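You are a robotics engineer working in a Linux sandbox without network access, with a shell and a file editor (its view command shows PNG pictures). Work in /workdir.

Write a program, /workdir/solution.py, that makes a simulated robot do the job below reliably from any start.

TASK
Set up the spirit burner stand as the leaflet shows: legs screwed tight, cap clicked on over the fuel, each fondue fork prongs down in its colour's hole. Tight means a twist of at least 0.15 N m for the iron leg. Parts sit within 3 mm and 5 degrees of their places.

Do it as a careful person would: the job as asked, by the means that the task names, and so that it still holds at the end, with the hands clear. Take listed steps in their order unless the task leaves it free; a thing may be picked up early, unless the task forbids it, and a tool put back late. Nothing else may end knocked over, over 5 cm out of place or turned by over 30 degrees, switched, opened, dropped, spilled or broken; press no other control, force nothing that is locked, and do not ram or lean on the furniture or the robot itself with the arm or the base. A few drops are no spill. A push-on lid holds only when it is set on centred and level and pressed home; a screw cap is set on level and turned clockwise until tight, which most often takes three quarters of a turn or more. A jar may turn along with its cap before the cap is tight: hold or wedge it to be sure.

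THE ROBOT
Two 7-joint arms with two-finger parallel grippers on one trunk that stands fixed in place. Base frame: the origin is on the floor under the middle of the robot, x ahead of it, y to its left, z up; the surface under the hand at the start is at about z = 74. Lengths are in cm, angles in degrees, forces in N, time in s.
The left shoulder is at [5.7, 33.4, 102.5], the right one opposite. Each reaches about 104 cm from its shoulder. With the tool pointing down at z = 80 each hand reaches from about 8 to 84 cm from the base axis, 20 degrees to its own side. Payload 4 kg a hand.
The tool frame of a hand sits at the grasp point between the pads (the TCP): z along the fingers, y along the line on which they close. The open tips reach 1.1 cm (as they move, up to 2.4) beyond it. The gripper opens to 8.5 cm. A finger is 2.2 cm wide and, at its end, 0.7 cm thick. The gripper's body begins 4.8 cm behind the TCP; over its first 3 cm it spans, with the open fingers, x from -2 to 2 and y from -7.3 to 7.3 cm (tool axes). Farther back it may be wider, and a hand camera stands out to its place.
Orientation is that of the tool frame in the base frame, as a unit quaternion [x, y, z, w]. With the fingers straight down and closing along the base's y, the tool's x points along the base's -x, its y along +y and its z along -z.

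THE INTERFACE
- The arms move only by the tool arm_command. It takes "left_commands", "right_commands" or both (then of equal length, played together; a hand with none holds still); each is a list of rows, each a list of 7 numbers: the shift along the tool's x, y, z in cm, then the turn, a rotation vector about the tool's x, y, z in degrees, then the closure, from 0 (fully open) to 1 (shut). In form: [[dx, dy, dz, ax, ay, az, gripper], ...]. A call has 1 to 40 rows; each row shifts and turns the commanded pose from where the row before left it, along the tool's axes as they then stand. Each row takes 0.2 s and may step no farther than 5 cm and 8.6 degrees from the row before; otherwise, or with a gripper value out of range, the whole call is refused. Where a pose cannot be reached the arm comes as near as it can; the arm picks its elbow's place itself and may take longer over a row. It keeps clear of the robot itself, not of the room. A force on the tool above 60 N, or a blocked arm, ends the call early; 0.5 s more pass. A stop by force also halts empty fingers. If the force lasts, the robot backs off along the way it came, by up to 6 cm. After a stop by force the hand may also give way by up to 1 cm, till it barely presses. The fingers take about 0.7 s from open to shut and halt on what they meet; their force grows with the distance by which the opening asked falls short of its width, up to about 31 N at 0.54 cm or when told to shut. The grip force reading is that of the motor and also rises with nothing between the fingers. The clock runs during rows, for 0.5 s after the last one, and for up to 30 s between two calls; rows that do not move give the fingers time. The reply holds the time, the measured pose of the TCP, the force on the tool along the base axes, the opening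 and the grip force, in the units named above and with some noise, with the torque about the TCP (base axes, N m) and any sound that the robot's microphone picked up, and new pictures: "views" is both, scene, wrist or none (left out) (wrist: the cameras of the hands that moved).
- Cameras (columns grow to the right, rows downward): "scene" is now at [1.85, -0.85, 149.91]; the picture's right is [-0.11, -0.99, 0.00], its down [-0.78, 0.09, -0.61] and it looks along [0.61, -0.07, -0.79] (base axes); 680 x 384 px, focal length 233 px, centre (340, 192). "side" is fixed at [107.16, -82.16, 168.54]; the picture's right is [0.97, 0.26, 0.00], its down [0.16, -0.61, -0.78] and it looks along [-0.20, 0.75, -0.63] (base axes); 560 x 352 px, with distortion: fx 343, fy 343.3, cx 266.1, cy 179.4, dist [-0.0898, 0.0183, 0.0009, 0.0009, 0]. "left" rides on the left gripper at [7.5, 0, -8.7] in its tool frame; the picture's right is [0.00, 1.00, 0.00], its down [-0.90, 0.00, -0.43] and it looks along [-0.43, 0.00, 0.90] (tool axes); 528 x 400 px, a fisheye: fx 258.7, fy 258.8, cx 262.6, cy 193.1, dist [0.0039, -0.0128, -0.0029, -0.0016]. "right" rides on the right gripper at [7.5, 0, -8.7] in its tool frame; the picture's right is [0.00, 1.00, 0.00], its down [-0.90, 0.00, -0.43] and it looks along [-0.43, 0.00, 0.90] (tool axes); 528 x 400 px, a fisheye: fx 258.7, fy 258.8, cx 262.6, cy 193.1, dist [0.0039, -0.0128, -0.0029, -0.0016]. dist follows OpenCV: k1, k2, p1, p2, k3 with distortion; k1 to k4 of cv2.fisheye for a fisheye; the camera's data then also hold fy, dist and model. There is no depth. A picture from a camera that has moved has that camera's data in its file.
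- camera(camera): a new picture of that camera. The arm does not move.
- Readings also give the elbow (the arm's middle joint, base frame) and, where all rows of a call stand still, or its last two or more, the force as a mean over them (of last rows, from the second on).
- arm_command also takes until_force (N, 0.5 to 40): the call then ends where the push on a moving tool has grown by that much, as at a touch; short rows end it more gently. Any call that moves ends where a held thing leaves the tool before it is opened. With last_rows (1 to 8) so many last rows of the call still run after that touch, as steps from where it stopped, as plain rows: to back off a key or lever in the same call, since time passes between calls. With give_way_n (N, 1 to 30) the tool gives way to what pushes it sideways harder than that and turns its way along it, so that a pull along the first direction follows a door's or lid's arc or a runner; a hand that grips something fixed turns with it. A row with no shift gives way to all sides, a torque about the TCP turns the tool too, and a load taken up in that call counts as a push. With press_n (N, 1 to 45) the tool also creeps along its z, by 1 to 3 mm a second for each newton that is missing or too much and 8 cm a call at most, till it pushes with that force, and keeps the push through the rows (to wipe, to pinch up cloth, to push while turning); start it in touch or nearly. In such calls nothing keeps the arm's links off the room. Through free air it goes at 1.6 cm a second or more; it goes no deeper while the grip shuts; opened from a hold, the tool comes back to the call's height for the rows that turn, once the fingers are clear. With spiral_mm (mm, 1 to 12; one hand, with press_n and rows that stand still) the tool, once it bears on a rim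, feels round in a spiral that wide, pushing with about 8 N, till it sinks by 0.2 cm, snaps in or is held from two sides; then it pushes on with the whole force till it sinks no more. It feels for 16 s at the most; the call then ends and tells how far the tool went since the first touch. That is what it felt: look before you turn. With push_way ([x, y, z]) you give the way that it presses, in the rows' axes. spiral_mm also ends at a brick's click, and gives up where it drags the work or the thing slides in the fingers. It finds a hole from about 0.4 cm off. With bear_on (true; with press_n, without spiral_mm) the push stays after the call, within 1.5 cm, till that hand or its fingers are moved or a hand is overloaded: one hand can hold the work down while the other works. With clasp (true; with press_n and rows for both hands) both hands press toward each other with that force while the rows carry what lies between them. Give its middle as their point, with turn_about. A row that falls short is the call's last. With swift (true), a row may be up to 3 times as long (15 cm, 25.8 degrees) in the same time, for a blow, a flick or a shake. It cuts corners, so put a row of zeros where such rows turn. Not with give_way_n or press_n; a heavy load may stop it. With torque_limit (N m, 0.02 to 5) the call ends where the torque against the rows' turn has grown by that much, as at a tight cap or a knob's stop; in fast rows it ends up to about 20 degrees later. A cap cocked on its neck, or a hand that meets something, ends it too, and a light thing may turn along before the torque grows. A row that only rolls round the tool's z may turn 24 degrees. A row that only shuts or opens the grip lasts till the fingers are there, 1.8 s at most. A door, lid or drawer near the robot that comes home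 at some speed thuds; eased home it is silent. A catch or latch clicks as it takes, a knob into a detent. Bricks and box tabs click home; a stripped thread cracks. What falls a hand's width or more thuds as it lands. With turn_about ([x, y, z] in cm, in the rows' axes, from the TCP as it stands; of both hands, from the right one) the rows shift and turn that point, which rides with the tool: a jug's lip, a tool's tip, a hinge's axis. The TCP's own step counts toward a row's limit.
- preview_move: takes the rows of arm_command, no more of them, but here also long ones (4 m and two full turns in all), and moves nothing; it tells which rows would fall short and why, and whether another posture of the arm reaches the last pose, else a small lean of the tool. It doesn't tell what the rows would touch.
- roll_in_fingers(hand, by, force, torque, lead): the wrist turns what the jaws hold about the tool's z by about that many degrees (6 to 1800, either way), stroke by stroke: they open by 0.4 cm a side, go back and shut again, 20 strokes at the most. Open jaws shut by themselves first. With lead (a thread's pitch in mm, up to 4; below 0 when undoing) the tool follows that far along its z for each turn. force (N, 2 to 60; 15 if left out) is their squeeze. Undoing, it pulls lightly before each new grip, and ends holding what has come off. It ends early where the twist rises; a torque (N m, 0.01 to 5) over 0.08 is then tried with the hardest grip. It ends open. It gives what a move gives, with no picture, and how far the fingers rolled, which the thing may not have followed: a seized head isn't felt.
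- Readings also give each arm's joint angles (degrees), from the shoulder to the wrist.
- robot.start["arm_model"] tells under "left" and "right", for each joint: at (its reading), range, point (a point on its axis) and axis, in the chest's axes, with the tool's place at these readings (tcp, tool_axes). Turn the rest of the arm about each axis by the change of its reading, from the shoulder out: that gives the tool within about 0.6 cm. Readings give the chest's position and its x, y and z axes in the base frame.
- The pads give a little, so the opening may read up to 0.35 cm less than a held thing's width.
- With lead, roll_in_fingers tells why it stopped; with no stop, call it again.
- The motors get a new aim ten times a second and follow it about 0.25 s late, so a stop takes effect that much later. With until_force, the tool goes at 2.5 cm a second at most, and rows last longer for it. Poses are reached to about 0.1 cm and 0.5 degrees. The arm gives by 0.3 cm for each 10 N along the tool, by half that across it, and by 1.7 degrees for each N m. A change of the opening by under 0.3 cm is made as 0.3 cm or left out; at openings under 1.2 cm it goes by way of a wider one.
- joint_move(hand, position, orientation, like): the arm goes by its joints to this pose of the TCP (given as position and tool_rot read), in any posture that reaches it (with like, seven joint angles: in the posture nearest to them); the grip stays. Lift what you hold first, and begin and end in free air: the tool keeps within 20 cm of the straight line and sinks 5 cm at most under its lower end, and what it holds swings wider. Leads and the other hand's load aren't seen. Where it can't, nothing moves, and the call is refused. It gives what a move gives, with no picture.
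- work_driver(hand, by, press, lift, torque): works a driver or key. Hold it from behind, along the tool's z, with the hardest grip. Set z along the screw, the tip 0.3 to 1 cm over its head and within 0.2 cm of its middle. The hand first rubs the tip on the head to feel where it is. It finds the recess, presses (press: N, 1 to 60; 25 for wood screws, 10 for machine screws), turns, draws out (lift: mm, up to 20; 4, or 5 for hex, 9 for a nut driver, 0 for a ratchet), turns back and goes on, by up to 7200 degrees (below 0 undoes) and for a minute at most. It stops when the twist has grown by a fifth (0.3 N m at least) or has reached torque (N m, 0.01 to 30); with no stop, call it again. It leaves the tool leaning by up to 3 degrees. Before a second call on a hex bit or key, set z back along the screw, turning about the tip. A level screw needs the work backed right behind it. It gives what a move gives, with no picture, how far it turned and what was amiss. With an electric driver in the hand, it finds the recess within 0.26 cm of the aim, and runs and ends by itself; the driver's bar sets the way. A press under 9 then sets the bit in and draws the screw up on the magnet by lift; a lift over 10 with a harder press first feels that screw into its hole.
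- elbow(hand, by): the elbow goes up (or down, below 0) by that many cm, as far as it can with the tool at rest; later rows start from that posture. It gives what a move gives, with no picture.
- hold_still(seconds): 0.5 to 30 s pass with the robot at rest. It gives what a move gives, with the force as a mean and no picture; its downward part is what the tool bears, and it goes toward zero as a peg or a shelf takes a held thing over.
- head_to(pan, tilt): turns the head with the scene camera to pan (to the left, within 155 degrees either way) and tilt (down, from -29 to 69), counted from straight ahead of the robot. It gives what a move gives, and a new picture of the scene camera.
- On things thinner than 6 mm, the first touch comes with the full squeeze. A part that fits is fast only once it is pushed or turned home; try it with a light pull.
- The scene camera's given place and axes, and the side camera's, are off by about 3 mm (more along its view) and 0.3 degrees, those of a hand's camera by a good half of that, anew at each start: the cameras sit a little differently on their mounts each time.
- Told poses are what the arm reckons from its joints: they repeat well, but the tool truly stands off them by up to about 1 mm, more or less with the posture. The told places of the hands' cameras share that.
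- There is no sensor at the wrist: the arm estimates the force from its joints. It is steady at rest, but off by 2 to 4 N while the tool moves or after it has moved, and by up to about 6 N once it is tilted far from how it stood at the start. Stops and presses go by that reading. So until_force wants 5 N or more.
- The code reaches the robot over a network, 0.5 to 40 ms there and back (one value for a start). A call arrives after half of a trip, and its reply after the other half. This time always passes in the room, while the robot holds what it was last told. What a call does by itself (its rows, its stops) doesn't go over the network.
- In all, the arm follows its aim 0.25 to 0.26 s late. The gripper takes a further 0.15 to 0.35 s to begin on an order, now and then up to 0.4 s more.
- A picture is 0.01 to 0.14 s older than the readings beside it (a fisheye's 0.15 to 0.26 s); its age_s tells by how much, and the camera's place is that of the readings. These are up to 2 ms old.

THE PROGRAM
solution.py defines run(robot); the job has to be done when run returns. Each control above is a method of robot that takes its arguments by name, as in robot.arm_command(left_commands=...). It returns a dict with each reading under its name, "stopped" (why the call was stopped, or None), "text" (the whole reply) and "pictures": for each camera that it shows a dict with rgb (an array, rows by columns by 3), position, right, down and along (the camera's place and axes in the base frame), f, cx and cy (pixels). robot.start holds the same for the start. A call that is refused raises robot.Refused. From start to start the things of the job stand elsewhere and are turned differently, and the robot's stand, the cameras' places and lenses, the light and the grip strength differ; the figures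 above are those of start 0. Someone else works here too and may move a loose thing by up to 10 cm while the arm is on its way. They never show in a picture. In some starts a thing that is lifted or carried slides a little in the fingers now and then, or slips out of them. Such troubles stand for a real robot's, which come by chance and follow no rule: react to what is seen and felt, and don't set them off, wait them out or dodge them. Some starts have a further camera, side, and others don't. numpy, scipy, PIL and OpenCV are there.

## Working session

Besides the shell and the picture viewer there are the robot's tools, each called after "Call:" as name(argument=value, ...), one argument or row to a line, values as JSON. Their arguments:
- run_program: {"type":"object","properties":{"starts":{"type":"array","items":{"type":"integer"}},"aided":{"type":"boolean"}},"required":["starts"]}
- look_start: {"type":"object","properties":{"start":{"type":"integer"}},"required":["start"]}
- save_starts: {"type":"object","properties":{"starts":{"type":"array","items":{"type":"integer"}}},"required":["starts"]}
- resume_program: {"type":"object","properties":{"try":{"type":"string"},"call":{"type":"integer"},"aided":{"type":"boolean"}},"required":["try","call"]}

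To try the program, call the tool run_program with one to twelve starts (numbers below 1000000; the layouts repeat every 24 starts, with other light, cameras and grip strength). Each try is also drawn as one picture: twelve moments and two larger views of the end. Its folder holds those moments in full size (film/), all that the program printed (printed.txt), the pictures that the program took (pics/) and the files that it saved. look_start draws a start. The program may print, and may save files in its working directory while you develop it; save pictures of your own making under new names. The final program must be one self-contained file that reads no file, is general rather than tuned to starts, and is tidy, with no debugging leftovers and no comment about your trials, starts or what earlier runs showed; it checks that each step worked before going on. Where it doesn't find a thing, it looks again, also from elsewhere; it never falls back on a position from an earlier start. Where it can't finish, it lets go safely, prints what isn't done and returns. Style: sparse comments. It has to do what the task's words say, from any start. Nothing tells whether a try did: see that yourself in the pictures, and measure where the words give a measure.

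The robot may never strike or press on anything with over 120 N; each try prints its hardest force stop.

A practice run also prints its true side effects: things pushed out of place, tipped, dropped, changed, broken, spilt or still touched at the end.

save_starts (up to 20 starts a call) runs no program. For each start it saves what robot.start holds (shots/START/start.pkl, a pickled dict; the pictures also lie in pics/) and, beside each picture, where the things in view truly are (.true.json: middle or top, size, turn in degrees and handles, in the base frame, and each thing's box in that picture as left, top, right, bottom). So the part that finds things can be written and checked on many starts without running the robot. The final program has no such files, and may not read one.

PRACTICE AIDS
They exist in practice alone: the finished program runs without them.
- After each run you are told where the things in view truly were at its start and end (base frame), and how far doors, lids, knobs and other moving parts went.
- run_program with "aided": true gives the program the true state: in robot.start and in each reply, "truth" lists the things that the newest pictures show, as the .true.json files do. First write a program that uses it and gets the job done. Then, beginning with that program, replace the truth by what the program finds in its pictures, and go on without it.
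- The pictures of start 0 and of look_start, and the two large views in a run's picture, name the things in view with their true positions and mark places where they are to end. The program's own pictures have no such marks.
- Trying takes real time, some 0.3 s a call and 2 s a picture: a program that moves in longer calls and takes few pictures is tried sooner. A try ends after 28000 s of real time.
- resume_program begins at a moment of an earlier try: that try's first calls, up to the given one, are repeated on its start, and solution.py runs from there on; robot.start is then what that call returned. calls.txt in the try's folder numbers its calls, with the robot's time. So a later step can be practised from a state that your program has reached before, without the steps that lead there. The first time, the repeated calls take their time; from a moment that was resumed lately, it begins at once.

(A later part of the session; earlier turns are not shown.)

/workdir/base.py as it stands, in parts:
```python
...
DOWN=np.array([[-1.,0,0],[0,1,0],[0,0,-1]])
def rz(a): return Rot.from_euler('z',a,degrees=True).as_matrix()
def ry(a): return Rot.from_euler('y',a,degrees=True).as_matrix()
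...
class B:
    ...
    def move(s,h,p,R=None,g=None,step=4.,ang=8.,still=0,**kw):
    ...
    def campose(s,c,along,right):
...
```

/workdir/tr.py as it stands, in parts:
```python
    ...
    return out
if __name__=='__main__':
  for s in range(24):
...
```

```bash
cd /workdir; cat base.py > solution.py; cat >> solution.py <<'E'
def run(robot):
    b=B(robot)
    print([m for m in dir(robot) if not m.startswith('__')])
    b.move('right',[45,-40,105],DOWN)
    al=np.array([.84,0,-.54]); up=np.array([.54,0,.84]); C=np.array([92.5,6,87])
    for d,y,u in [(26,0,3),(16,12,9),(16,0,9),(16,-12,9),(16,-12,1),(16,0,1),(16,12,1),(17,6,-5),(17,-6,-5)]:
        pr,Rr=b.campose(C-d*al+[0,y,0]+u*up,al,[0,1,0])
        r=b.move('left',pr,Rr,still=2,views='wrist')
    print(r['text']); print(r.keys())
E
```

```text
(no output)
```

Call:
run_program(
  starts=[10],
  aided=true,
)

```text
start 10: the program ran to its end; ended at 16 s after 10 calls; force stops 0; side effects: none; picture: runs/004_start10/film.png
truly, at the start (base frame, cm): fondue board middle [50.3, 3.5, 77.5], turned -115.0 degrees; burner cup middle [71.7, -27.7, 75.2], turned 24.0 degrees; fuel tin middle [79.3, -23.2, 75.4], turned -153.0 degrees; pot ring middle [57.6, 47.6, 74.7], turned -6.0 degrees; small caquelon middle [80.9, 42.5, 77.4], turned 85.0 degrees; red dipping fork middle [54.0, -17.5, 76.1], turned -85.0 degrees; yellow dipping fork middle [54.4, -21.7, 76.1], turned -85.0 degrees; green dipping fork middle [54.8, -25.8, 76.1], turned -85.0 degrees; blue dipping fork middle [55.2, -30.0, 76.1], turned -85.0 degrees; iron leg middle [72.7, 5.6, 75.3], turned 52.0 degrees; iron leg middle [52.0, 34.0, 75.3], turned 179.0 degrees; iron leg middle [71.9, 21.2, 75.3], turned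 -99.0 degrees; burner cap middle [62.2, -42.3, 75.1], turned -132.0 degrees; fork rest middle [52.6, -23.9, 75.0], turned -85.0 degrees
truly, at the end (base frame, cm): fondue board middle [50.3, 3.5, 77.5], turned -115.0 degrees; burner cup middle [71.7, -27.7, 75.2], turned 24.0 degrees; fuel tin middle [79.3, -23.2, 75.4], turned -153.0 degrees; pot ring middle [57.6, 47.6, 74.7], turned -6.0 degrees; small caquelon middle [80.9, 42.5, 77.4], turned 85.0 degrees; red dipping fork middle [54.0, -17.5, 76.1], turned -85.0 degrees; yellow dipping fork middle [54.4, -21.7, 76.1], turned -85.0 degrees; green dipping fork middle [54.8, -25.8, 76.1], turned -85.0 degrees; blue dipping fork middle [55.2, -30.0, 76.1], turned -85.0 degrees; iron leg middle [72.7, 5.6, 75.3], turned 52.0 degrees; iron leg middle [52.0, 34.0, 75.3], turned 179.0 degrees; iron leg middle [71.9, 21.2, 75.3], turned -99.0 degrees; burner cap middle [62.2, -42.3, 75.1], turned -132.0 degrees; leaflet middle [93.9, 4.5, 87.3], turned -90.0 degrees; fork rest middle [52.6, -23.9, 75.0], turned -85.0 degrees
['Refused', '_answer', '_n', 'start']
right -> [ 45. -40. 105.] err [ 0.02 -0.03 -0.01] 0.11 t 2.1
left -> [ 83.24   6.   100.12] err [0.   0.01 0.02] 0.25 t 5.2
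left -> [94.88 18.   99.76] err [-6.04 -6.05  0.12] 0.37 t 6.7
left -> [94.88  6.   99.76] err [-5.98  5.87  0.09] 0.48 t 7.4
left -> [94.88 -6.   99.76] err [-5.98 17.46  0.04] 0.74 t 8.5
left -> [90.56 -6.   93.04] err [-1.61 16.49  6.32] 1.04 t 9.6
left -> [90.56  6.   93.04] err [-1.44  3.43  4.74] 1.04 t 10.6
left -> [90.56 18.   93.04] err [ 0.03 -0.04  0.  ] 0.14 t 12.3
left -> [86.48 12.   88.54] err [-0.05  0.02 -0.04] 0.14 t 13.8
left -> [86.48  0.   88.54] err [ 0.06 -0.01  0.02] 0.16 t 15.7
clock: 15.7
left_position: [86.54, -0.01, 88.56]
left_tool_rot: [0.0, 0.962, -0.001, 0.273]
left_force: [2.3, -1.2, -0.9]
left_mean force: [1.68, -0.66, -0.63]
left_moment: [0.22, 0.36, 0.33]
left_opening: 8.51
left_finger_force: 0.1
left_joint angles: [25.9, 77.3, -20.8, 8.1, 36.2, 67.4, 148.7]
left_elbow: [43.1, 15.6, 111.86]
right_position: [45.0, -40.03, 105.01]
right_tool_rot: [0.0, 1.0, 0.0, 0.0]
right_force: [0.8, -0.5, 0.7]
right_mean force: [0.78, -0.52, 0.82]
right_moment: [0.18, 0.02, -0.08]
right_opening: 8.51
right_finger_force: 0.0
right_joint angles: [-47.2, 18.9, -50.3, 90.3, 14.7, 77.8, 175.3]
right_elbow: [14.39, -43.2, 142.4]
left joints allow a turn about the tool's z of: [20.0, -320.0]
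chest position: [0.01, -0.0, 102.48]
chest axes: [[1.0, 0.0, 0.0], [0.0, 1.0, 0.0], [0.0, 0.0, 1.0]]
head pan, tilt: [5.0, 52.7]
dict_keys(['stopped', 'text', 'clock', 'left_position', 'left_tool_rot', 'left_force', 'left_mean force', 'left_moment', 'left_opening', 'left_finger_force', 'left_joint angles', 'left_elbow', 'right_position', 'right_tool_rot', 'right_force', 'right_mean force', 'right_moment', 'right_opening', 'right_finger_force', 'right_joint angles', 'right_elbow', "left joints allow a turn about the tool's z of", 'chest position', 'chest axes', 'head pan, tilt', 'truth', 'pictures'])
```

```bash
cd /workdir; ls runs/004_start10 runs/004_start10/*/; cat runs/004_start10/calls.txt; cat > mont.py <<'E'
import sys,cv2,numpy as np
def mont(files,out,cols=2,scale=1.0,rot=False,crop=None):
    ims=[]
    for f in files:
        im=cv2.imread(f) if isinstance(f,str) else f
        if crop: im=im[crop[1]:crop[3],crop[0]:crop[2]]
        if rot: im=im[::-1,::-1]
        im=cv2.resize(np.ascontiguousarray(im),None,fx=scale,fy=scale,interpolation=cv2.INTER_CUBIC)
        if isinstance(f,str): cv2.putText(im,f.split('/')[-1][:-4],(5,15),0,.5,(0,255,255),1)
        ims.append(im)
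    H=max(i.shape[0] for i in ims);W=max(i.shape[1] for i in ims)
    ims=[np.pad(i,((0,H-i.shape[0]),(0,W-i.shape[1]),(0,0))) for i in ims]
    while len(ims)%cols: ims.append(np.zeros_like(ims[0]))
    cv2.imwrite(out,np.vstack([np.hstack(ims[i:i+cols]) for i in range(0,len(ims),cols)]))
if __name__=='__main__':
    mont(sys.argv[4:],sys.argv[1],int(sys.argv[2]),float(sys.argv[3]))
E
python3 -c "
from mont import *;import glob
f=sorted(glob.glob('runs/004_start10/pics/*left.png'))
mont(f[1:2],'v/a.png',1,2.6,True)
mont(f[2:],'v/b.png',3,1,True)"
```

```text
runs/004_start10:
calls.txt
film
film.png
pics
printed.txt
solution.py

runs/004_start10/film/:
00_0s.png
01_0s.png
02_5s.png
03_5s.png
04_5s.png
05_11s.png
06_11s.png
07_16s.png
08_16s.png
09_16s.png
10_16s.png
11_16s.png

runs/004_start10/pics/:
000_left.json
000_left.png
000_right.json
000_right.png
000_scene.json
000_scene.png
000_side.json
000_side.png
002_left.json
002_left.png
004_left.json
004_left.png
005_left.json
005_left.png
006_left.json
006_left.png
007_left.json
007_left.png
008_left.json
008_left.png
010_left.json
010_left.png
011_left.json
011_left.png
012_left.json
012_left.png
1 2.1 s arm_command
2 5.2 s arm_command
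3 6.7 s arm_command
4 7.4 s arm_command
5 8.5 s arm_command
6 9.6 s arm_command
7 10.6 s arm_command
8 12.3 s arm_command
9 13.8 s arm_command
10 15.7 s arm_command
```

View /workdir/v/b.png

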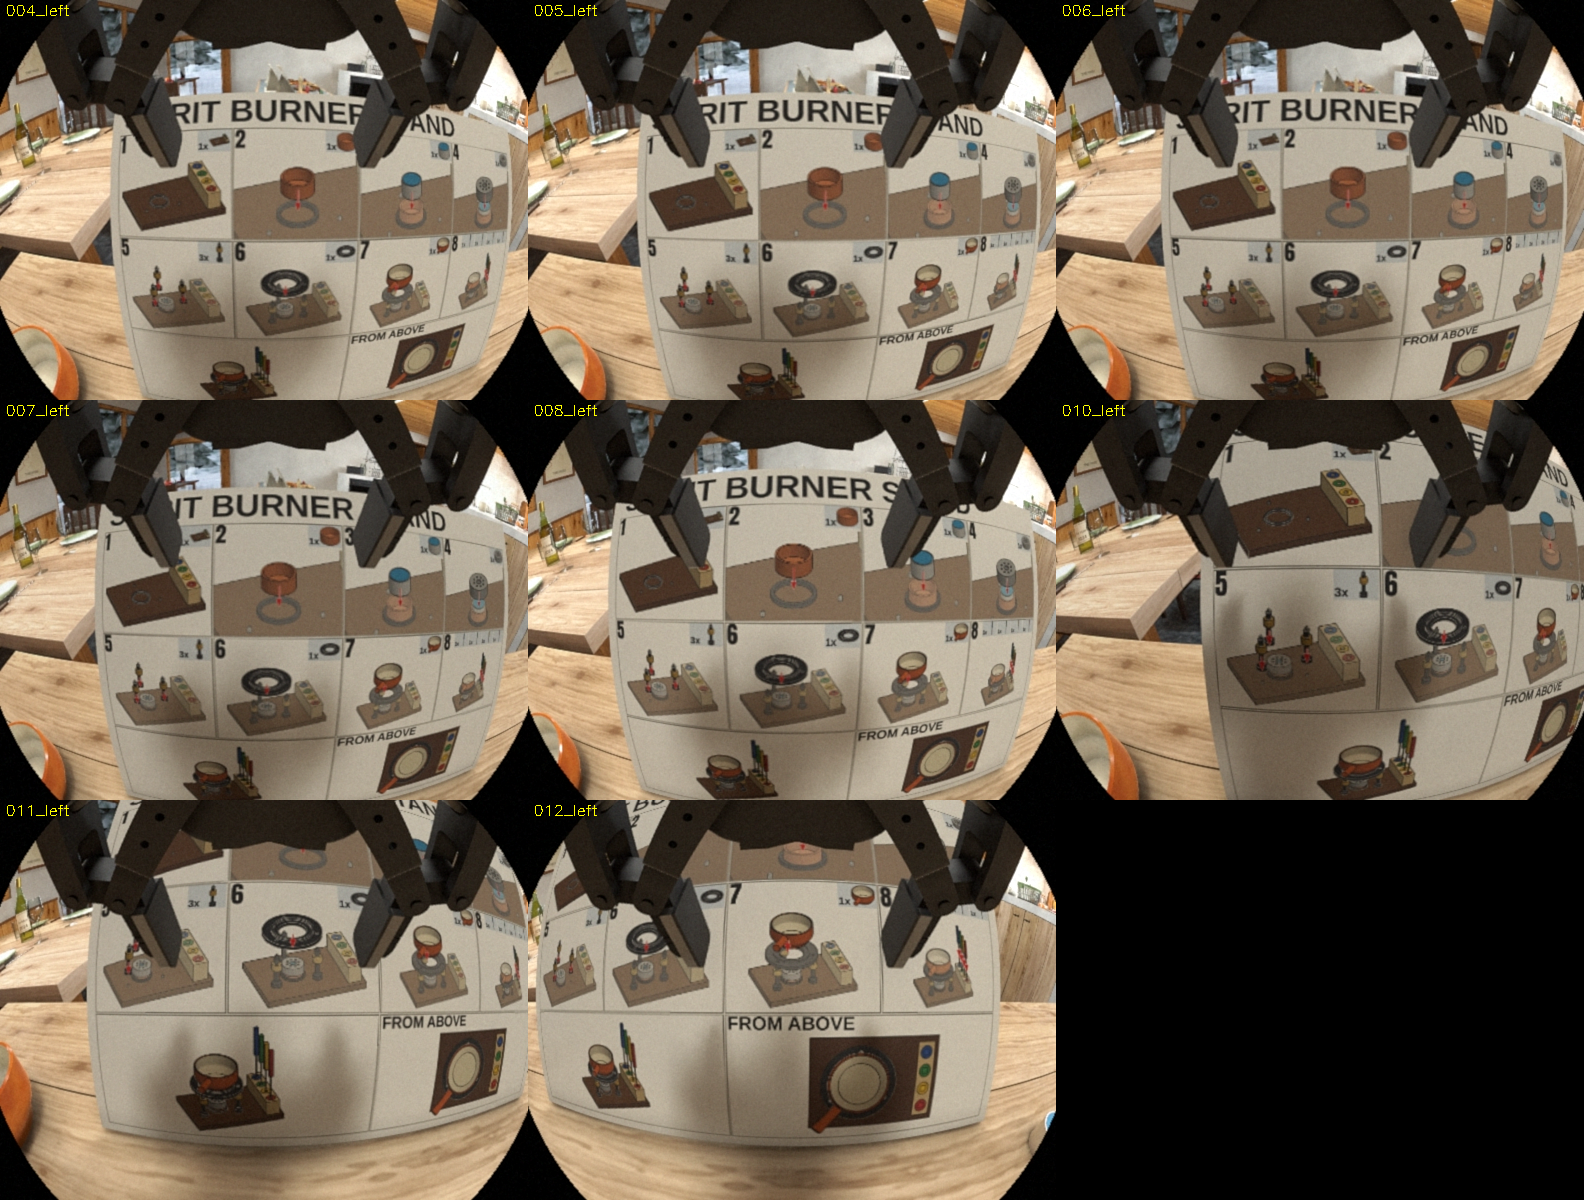

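```bash
cd /workdir; cat base.py > solution.py; cat >> solution.py <<'E'
def run(robot):
    b=B(robot)
    def look(h,tgt,d,el,az=0,v=0):
        al=rz(az)@np.array([np.cos(np.radians(el)),0,-np.sin(np.radians(el))])
        p,R=b.campose(np.array(tgt)-d*al,al,rz(az)@[0,1,0])
        R2=R@ry(-v)
        c=p+R@np.array([7.5,0,-8.7]); p=c-R2@np.array([7.5,0,-8.7])
        return b.move(h,p,R2,still=2,views='wrist')
    b.move('left',[50,30,105],DOWN)
    al=np.array([.84,0,-.54]); up=np.array([.54,0,.84]); C=np.array([92.5,6,87])
    b.move('right',[70,-15,100],DOWN@ry(-30))
    for d,y,u in [(14,-16,3),(14,-9,3),(14,-9,-4.5),(14,-16,8)]:
        pr,Rr=b.campose(C-d*al+[0,y,0]+u*up,al,[0,1,0])
        r=b.move('right',pr,Rr,still=2,views='wrist')
    b.move('right',[70,-25,100],DOWN)
    for tgt in ([71.7,-27.7,75.2],[79.3,-23.2,75.4],[62.2,-42.3,75.1]):
        look('right',tgt,16,90)
        look('right',tgt,17,60,-10)
    look('right',[62.2,-42.3,75.1],18,30,-90)
    b.move('right',[62,-35,95],DOWN)
    look('right',[61,-23,76],17,90)
    look('right',[48,-24,76],17,90)
    look('right',[55,-24,76],24,90)
    look('right',[50,3,76],28,90)
    look('right',[52,7,76],17,90)
    look('right',[46,-7,81],16,90)
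    look('right',[52,7,76],22,55,30)
    b.move('right',[45,-30,100],DOWN)
    b.move('left',[60,30,100],DOWN)
    look('left',[52,34,75.3],15,90)
    look('left',[71.9,21.2,75.3],15,90)
    look('left',[57.6,47.6,75],20,90)
    look('left',[57.6,47.6,75],20,55)
    b.move('left',[70,40,100],DOWN)
    look('left',[80.9,42.5,80],20,80)
    look('left',[80.9,42.5,78],22,30)
    b.move('left',[60,30,100],DOWN)
    look('left',[71.9,21.2,75.3],16,40)
    b.move('left',[60,30,100],DOWN)
    look('left',[52,7,78],24,35,-90)
E
```

```text
(no output)
```

Call:
run_program(
  starts=[10],
)

```text
start 10: the program ran to its end; ended at 75 s after 35 calls; force stops 0; side effects: none; picture: runs/005_start10/film.png
truly, at the start (base frame, cm): fondue board middle [50.3, 3.5, 77.5], turned -115.0 degrees; burner cup middle [71.7, -27.7, 75.2], turned 24.0 degrees; fuel tin middle [79.3, -23.2, 75.4], turned -153.0 degrees; pot ring middle [57.6, 47.6, 74.7], turned -6.0 degrees; small caquelon middle [80.9, 42.5, 77.4], turned 85.0 degrees; red dipping fork middle [54.0, -17.5, 76.1], turned -85.0 degrees; yellow dipping fork middle [54.4, -21.7, 76.1], turned -85.0 degrees; green dipping fork middle [54.8, -25.8, 76.1], turned -85.0 degrees; blue dipping fork middle [55.2, -30.0, 76.1], turned -85.0 degrees; iron leg middle [72.7, 5.6, 75.3], turned 52.0 degrees; iron leg middle [52.0, 34.0, 75.3], turned 179.0 degrees; iron leg middle [71.9, 21.2, 75.3], turned -99.0 degrees; burner cap middle [62.2, -42.3, 75.1], turned -132.0 degrees; fork rest middle [52.6, -23.9, 75.0], turned -85.0 degrees
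truly, at the end (base frame, cm): fondue board middle [50.3, 3.5, 77.5], turned -115.0 degrees; burner cup middle [71.7, -27.7, 75.2], turned 24.0 degrees; fuel tin middle [79.3, -23.2, 75.4], turned -153.0 degrees; pot ring middle [57.6, 47.6, 74.7], turned -6.0 degrees; small caquelon middle [80.9, 42.5, 77.4], turned 85.0 degrees; red dipping fork middle [54.0, -17.5, 76.1], turned -85.0 degrees; yellow dipping fork middle [54.4, -21.7, 76.1], turned -85.0 degrees; green dipping fork middle [54.8, -25.8, 76.1], turned -85.0 degrees; blue dipping fork middle [55.2, -30.0, 76.1], turned -85.0 degrees; iron leg middle [72.7, 5.6, 75.3], turned 52.0 degrees; iron leg middle [52.0, 34.0, 75.3], turned 179.0 degrees; iron leg middle [71.9, 21.2, 75.3], turned -99.0 degrees; burner cap middle [62.2, -42.3, 75.1], turned -132.0 degrees; fork rest middle [52.6, -23.9, 75.0], turned -85.0 degrees; leaflet middle [93.9, 4.5, 87.3], turned -90.0 degrees
left -> [ 50.  30. 105.] err [-0.03 -0.07  0.02] 0.0 t 2.1
right -> [ 70. -15. 100.] err [ 0.02 -0.03 -0.09] 0.15 t 4.2
right -> [ 93.32 -10.    93.64] err [-3.48 -0.67  1.04] 0.23 t 6.8
right -> [93.32 -3.   93.64] err [-3.39 -7.4   0.98] 0.3 t 7.6
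right -> [89.27 -3.   87.34] err [-0.03 -1.64  1.45] 0.58 t 9.1
right -> [ 96.02 -10.    97.84] err [-6.61  5.05 -8.61] 0.84 t 10.0
right -> [ 70. -25. 100.] err [-0.04  0.06  0.07] 0.53 t 12.3
right -> [ 74.73 -27.7   80.12] err [-3.31  1.78 13.43] 17.44 t 13.9
right -> [ 71.37 -27.64  81.84] err [-0.08  0.05 -0.06] 0.35 t 16.2
right -> [ 82.33 -23.2   80.32] err [-7.11 -2.85  0.88] 20.22 t 18.1
right -> [ 78.97 -23.14  82.04] err [-0.01 -0.01 -0.04] 0.35 t 19.5
right -> [ 65.23 -42.3   80.02] err [1.48 2.03 0.21] 3.83 t 24.0
right -> [ 61.87 -42.24  81.74] err [-0.01 -0.06  0.01] 0.34 t 26.2
right -> [ 62.2  -37.82  81.19] err [-0.01  0.02 -0.01] 0.35 t 29.3
right -> [ 62. -35.  95.] err [-0.03 -0.04 -0.02] 0.43 t 32.4
right -> [ 64.03 -23.    81.92] err [ 0.04 -0.05 -0.04] 0.18 t 34.5
right -> [ 51.03 -24.    81.92] err [-0.02 -0.03  0.08] 0.18 t 36.5
right -> [ 58.03 -24.    88.92] err [ 0.03  0.04 -0.04] 0.25 t 38.0
right -> [53.03  3.   92.92] err [-0.04  0.    0.03] 0.3 t 40.4
right -> [55.03  7.   81.92] err [-0.76 -1.32  3.29] 0.13 t 42.1
right -> [49.03 -7.   85.92] err [-0.01 -0.03 -0.  ] 0.2 t 44.4
right -> [48.73  5.11 86.68] err [0.09 0.08 0.05] 0.29 t 46.5
right -> [ 45. -30. 100.] err [ 0.05 -0.05  0.08] 0.32 t 49.2
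left -> [ 60.  30. 100.] err [0.01 0.13 0.06] 0.0 t 51.1
left -> [55.03 34.   79.22] err [ 0.07 -0.03 -0.05] 0.31 t 54.0
left -> [74.93 21.2  79.22] err [-9.06  5.67 -0.11] 0.23 t 56.4
left -> [60.63 47.6  83.92] err [0.07 0.1  0.02] 0.13 t 58.8
left -> [54.97 47.6  84.05] err [ 0.   -0.01  0.02] 0.36 t 60.9
left -> [ 70.  40. 100.] err [-0.13 -0.08  0.08] 0.5 t 62.8
left -> [82.34 42.5  89.31] err [-10.54  -2.21   8.98] 13.17 t 64.1
left -> [72.96 42.5  86.09] err [0.03 0.11 0.08] 0.19 t 66.4
left -> [ 60.  30. 100.] err [-0.04  0.03 -0.01] 0.51 t 68.2
left -> [70.08 21.2  80.78] err [-0.18 -0.1  -0.07] 0.39 t 70.3
left -> [ 60.  30. 100.] err [ 0.04  0.01 -0.02] 0.49 t 72.0
left -> [52.   15.85 87.89] err [1.82 3.44 3.05] 23.85 t 75.2
```

```bash
cd /workdir; python3 -c "
from mont import *;import glob
f=sorted(glob.glob('runs/005_start10/pics/*.png'))
f=[x for x in f if '000_' not in x]
print([x[-13:-4] for x in f])
mont(f[2:6],'v/a.png',2,1.5,True)
mont(f[7:16],'v/b.png',3,1,True)
mont(f[15:24],'v/c.png',3,1,True)
mont(f[24:],'v/d.png',3,1,True)"
```

```text
['003_right', '005_right', '006_right', '007_right', '010_right', '011_right', '012_right', '014_right', '015_right', '017_right', '018_right', '021_right', '023_right', '024_right', '025_right', '027_right', '028_right', '029_right', '/033_left', '/035_left', '/036_left', '/037_left', '/040_left', '/041_left', '/044_left', '/047_left']
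```

View /workdir/v/a.png

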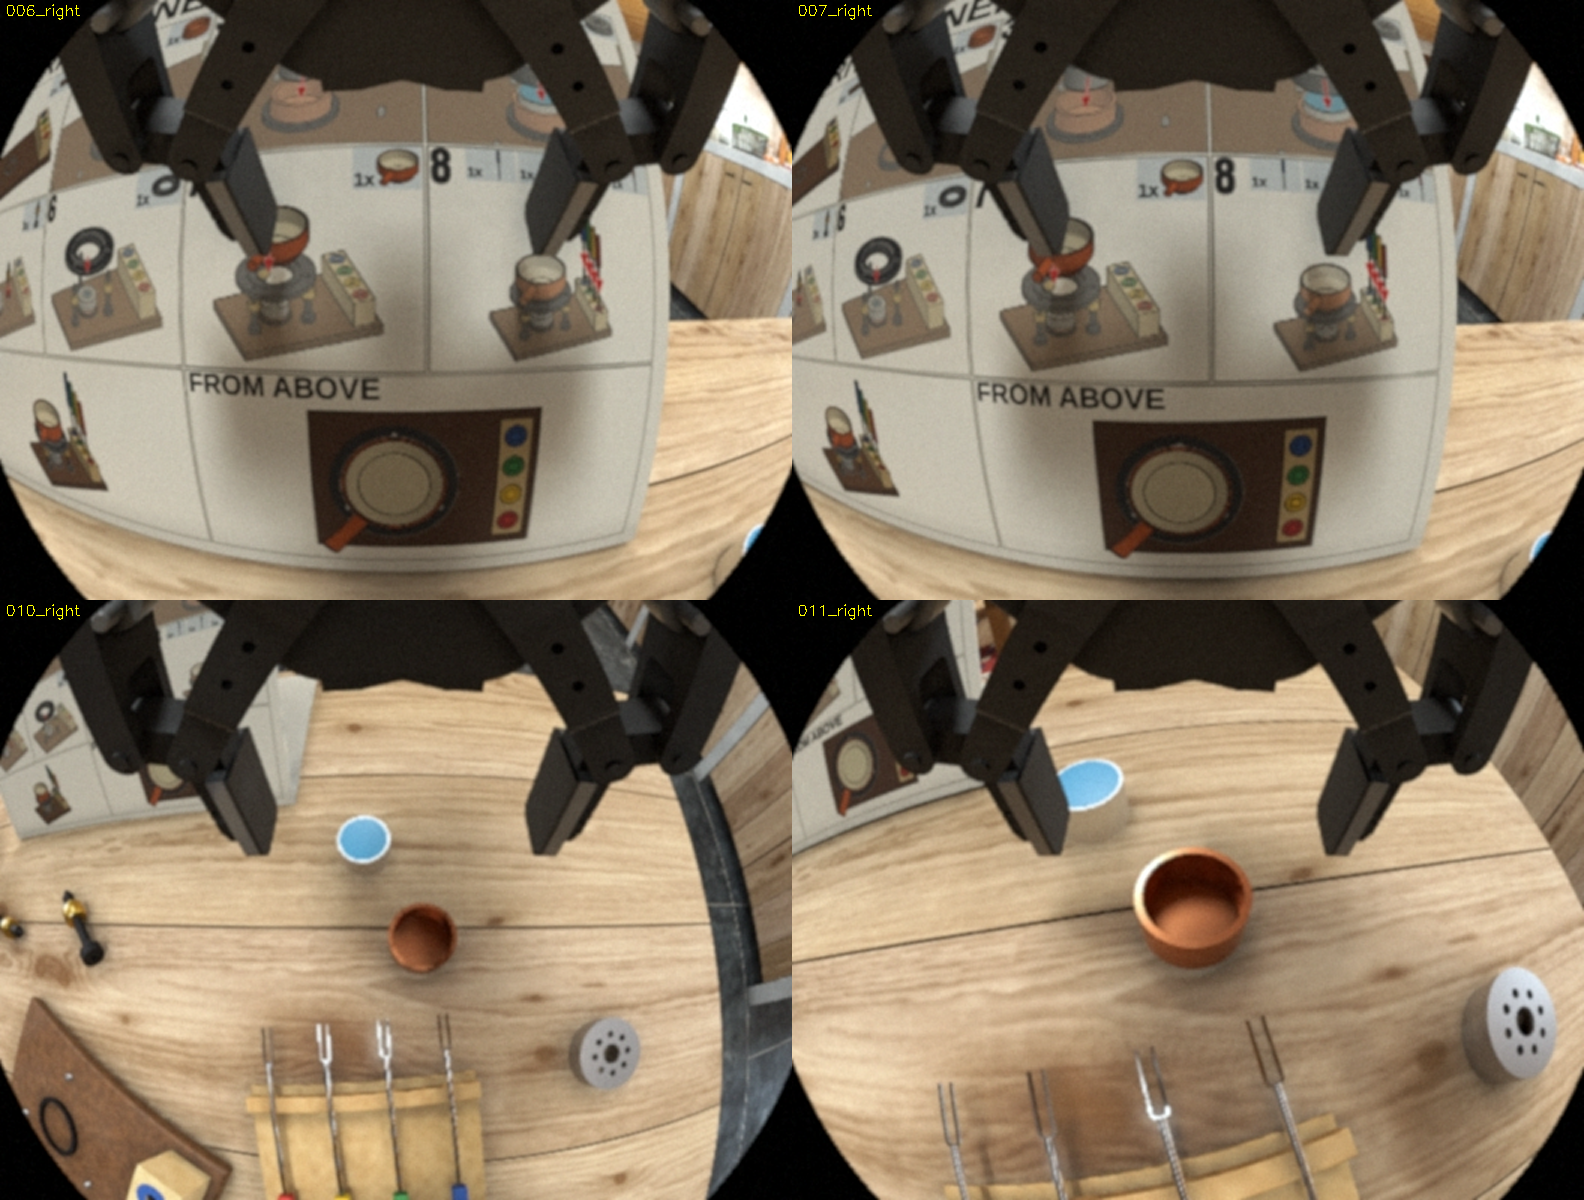

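View /workdir/v/b.png

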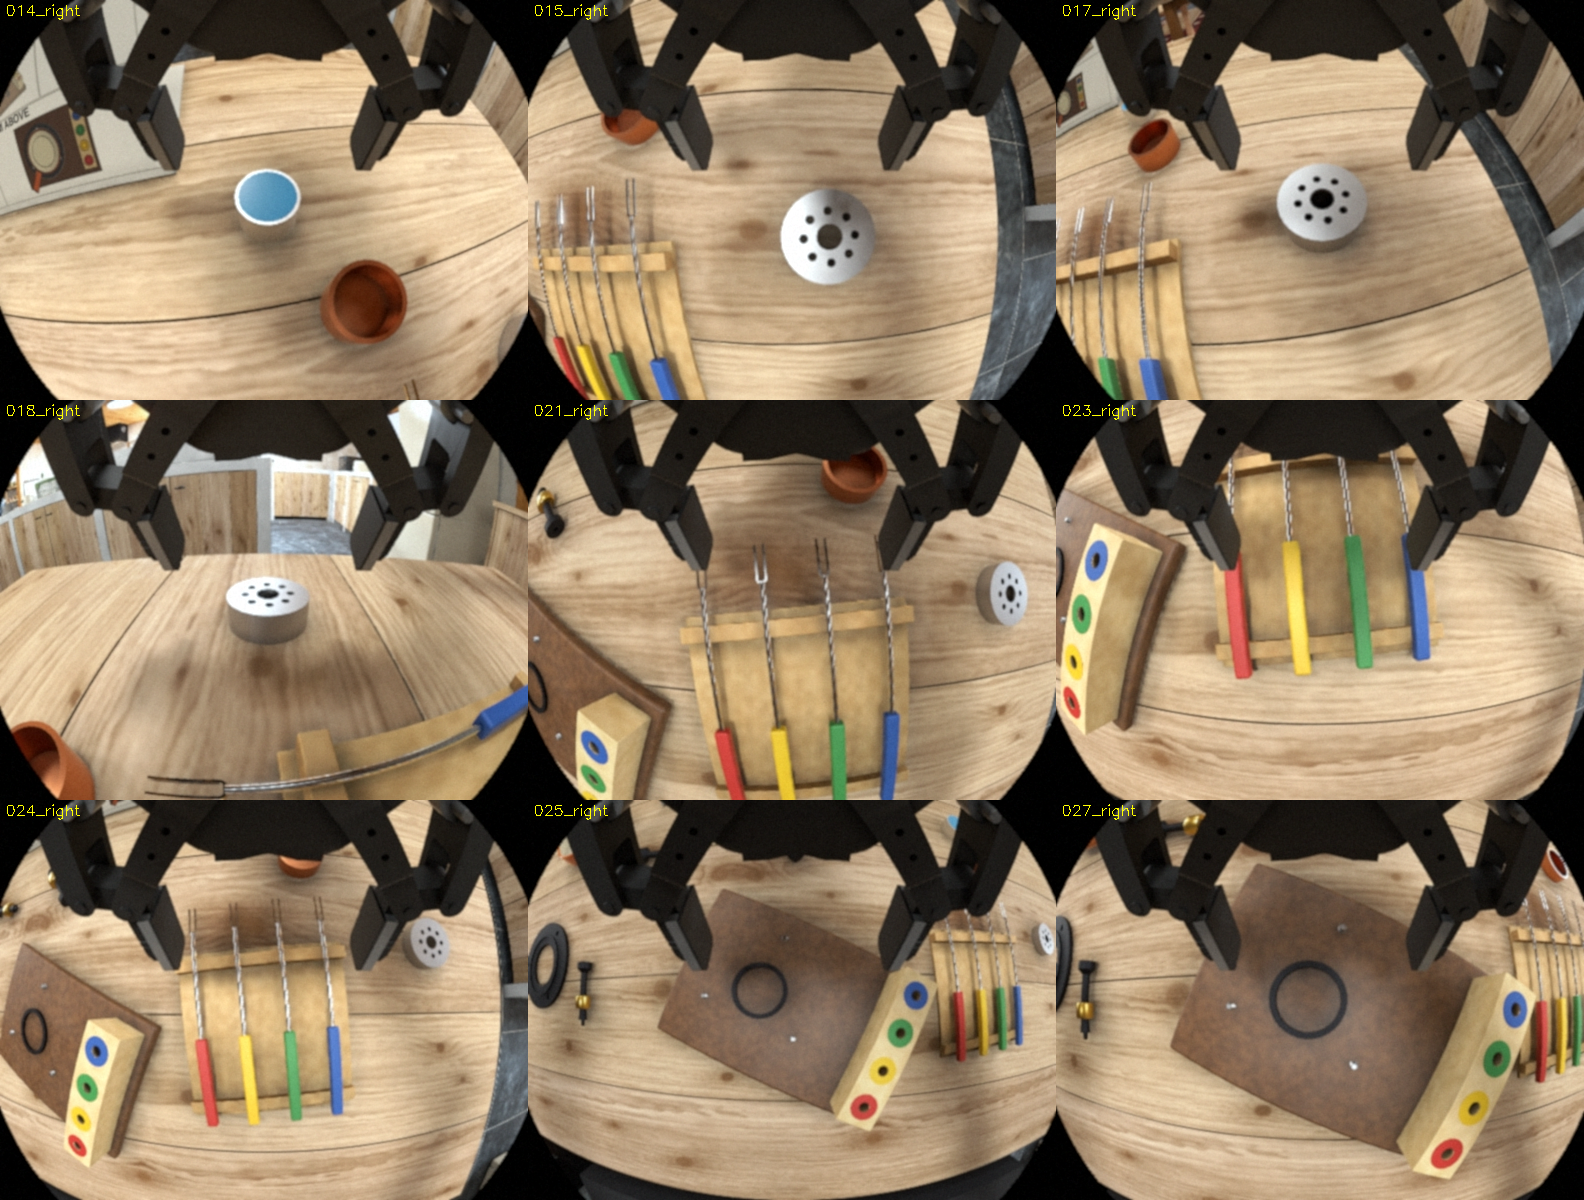

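View /workdir/v/c.png

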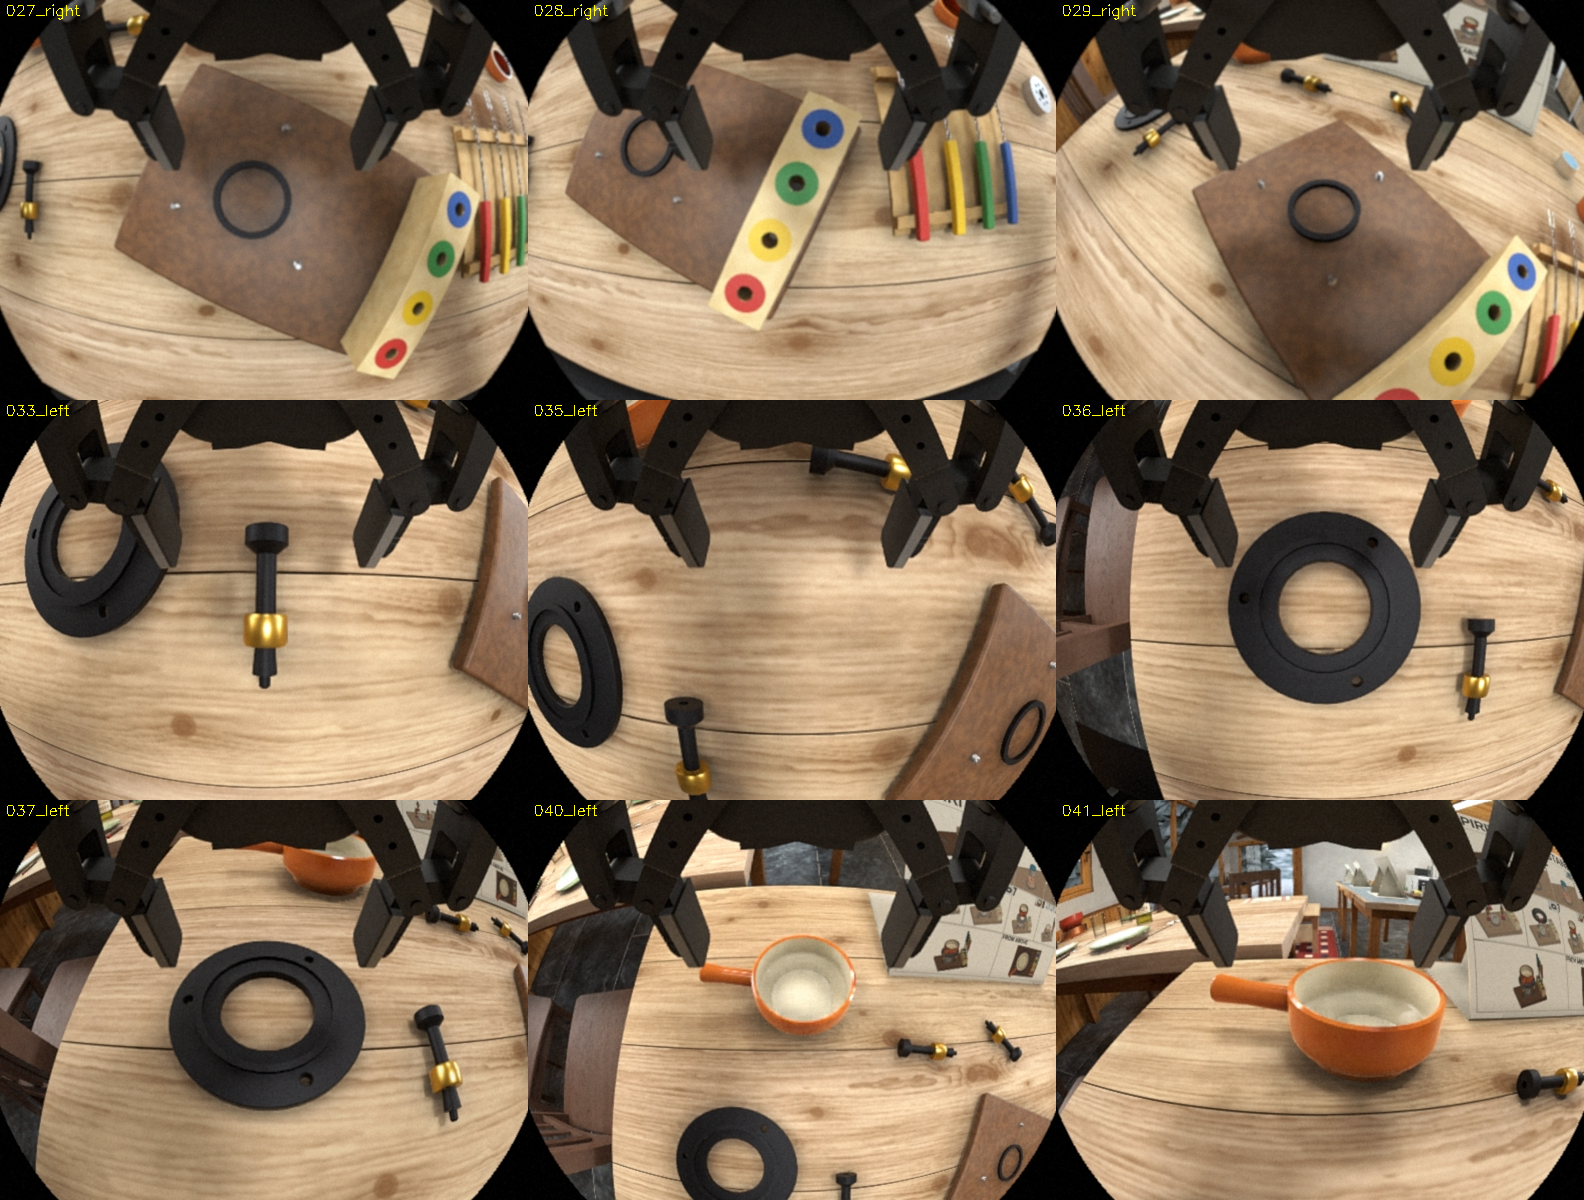

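View /workdir/v/d.png

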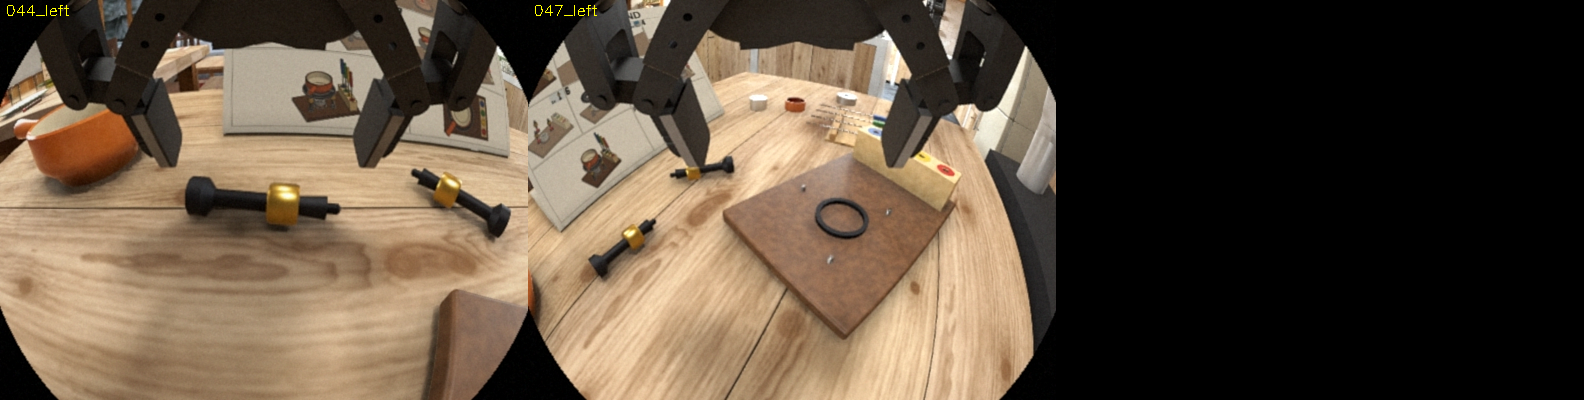

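```bash
cd /workdir; cat > geo.py <<'E'
import numpy as np, cv2, json
from base import *
def load(f):
    d=json.load(open(f[:-4]+'.json')); d={k:(np.array(v,float) if isinstance(v,list) else v) for k,v in d.items()}
    d['rgb']=cv2.imread(f)[:,:,::-1].copy(); return d
def proj(c,P):
    P=np.asarray(P,float); d=P-c['position']
    x,y,z=d@c['right'],d@c['down'],d@c['along']
    if c.get('model')=='fisheye':
        r=np.hypot(x,y)+1e-12; t=np.arctan2(r,z); k=c['dist']; t2=t*t
        s=t*(1+t2*(k[0]+t2*(k[1]+t2*(k[2]+t2*k[3]))))/r
        return np.stack([c['cx']+c['f']*x*s,c['cy']+c['fy']*y*s],-1)
    x,y=x/z,y/z
    if c.get('model')=='radial':
        k=c['dist'];r2=x*x+y*y;s=1+k[0]*r2+k[1]*r2*r2
        x,y=x*s+2*k[2]*x*y+k[3]*(r2+2*x*x),y*s+k[2]*(r2+2*y*y)+2*k[3]*x*y
    return np.stack([c['cx']+c['f']*x,c['cy']+c.get('fy',c['f'])*y],-1)
def ray(c,uv):
    uv=np.asarray(uv,float); x=(uv[...,0]-c['cx'])/c['f']; y=(uv[...,1]-c['cy'])/c.get('fy',c['f'])
    if c.get('model')=='fisheye':
        r=np.hypot(x,y)+1e-12;t=r.copy();k=c['dist']
        for i in range(8):
            t2=t*t;t=r/(1+t2*(k[0]+t2*(k[1]+t2*(k[2]+t2*k[3]))))
        x,y,z=x/r*np.sin(t),y/r*np.sin(t),np.cos(t)
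    else: z=np.ones_like(x)
    d=x[...,None]*c['right']+y[...,None]*c['down']+z[...,None]*c['along']
    return d/np.linalg.norm(d,axis=-1,keepdims=True)
def plane(c,o,ex,ey,w,h,s,grid=True,gain=1):
    u=(np.arange(int(w*s))+.5)/s-w/2; v=h/2-(np.arange(int(h*s))+.5)/s
    P=np.array(o)+u[None,:,None]*np.array(ex)+v[:,None,None]*np.array(ey)
    m=proj(c,P).astype(np.float32)
    im=cv2.remap(c['rgb'][:,:,::-1].copy(),m[...,0],m[...,1],cv2.INTER_CUBIC)
    if gain!=1: im=(255*(im/255.)**(1/gain)).astype(np.uint8)
    if grid:
        for i in range(-int(w/2),int(w/2)+1):
            for j in range(-int(h/2),int(h/2)+1):
                x,y=int((i+w/2)*s),int((h/2-j)*s)
                cv2.circle(im,(x,y),2 if i%5==0 and j%5==0 else 1,(0,255,0) if i and j else (255,0,255),-1)
    return im
E
python3 - <<'E'
from geo import *
from mont import mont
D='runs/005_start10/pics/'
c=load(D+'027_right.png'); R=rz(-115)
a=plane(c,[50.3,3.5,75.5],R[:,0],R[:,1],30,22,26)
b=plane(load(D+'028_right.png'),[50.3,3.5,81],R[:,0],R[:,1],30,22,26)
c2=plane(load(D+'047_left.png'),[50.3,3.5,75.5],R[:,0],R[:,1],30,22,26)
c3=plane(load(D+'029_right.png'),[50.3,3.5,75.5],R[:,0],R[:,1],30,22,26)
mont([a,b,c2,c3],'v/a.png',2)
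R=rz(89)
a=plane(load(D+'033_left.png'),[52,34,75.3],R[:,1],R[:,0],12,5,65,gain=1.6)
R=rz(-99)
b=plane(load(D+'044_left.png'),[71.9,21.2,75.3],R[:,0],np.cross(R[:,0],[.766,0,-.643])*-1,12,5,65,gain=1.6)
R=rz(-6)
c=plane(load(D+'036_left.png'),[57.6,47.6,75.0],R[:,0],R[:,1],18,18,43,gain=2)
d=plane(load(D+'037_left.png'),[57.6,47.6,75.0],R[:,0],R[:,1],18,18,43,gain=2)
mont([a,b],'v/b.png',2);mont([c,d],'v/c.png',2)
cv2.imwrite('v/b.png',np.vstack([cv2.imread('v/b.png')[:,:1548],cv2.imread('v/c.png')[:,:1548]]))
E
```

```text
(no output)
```

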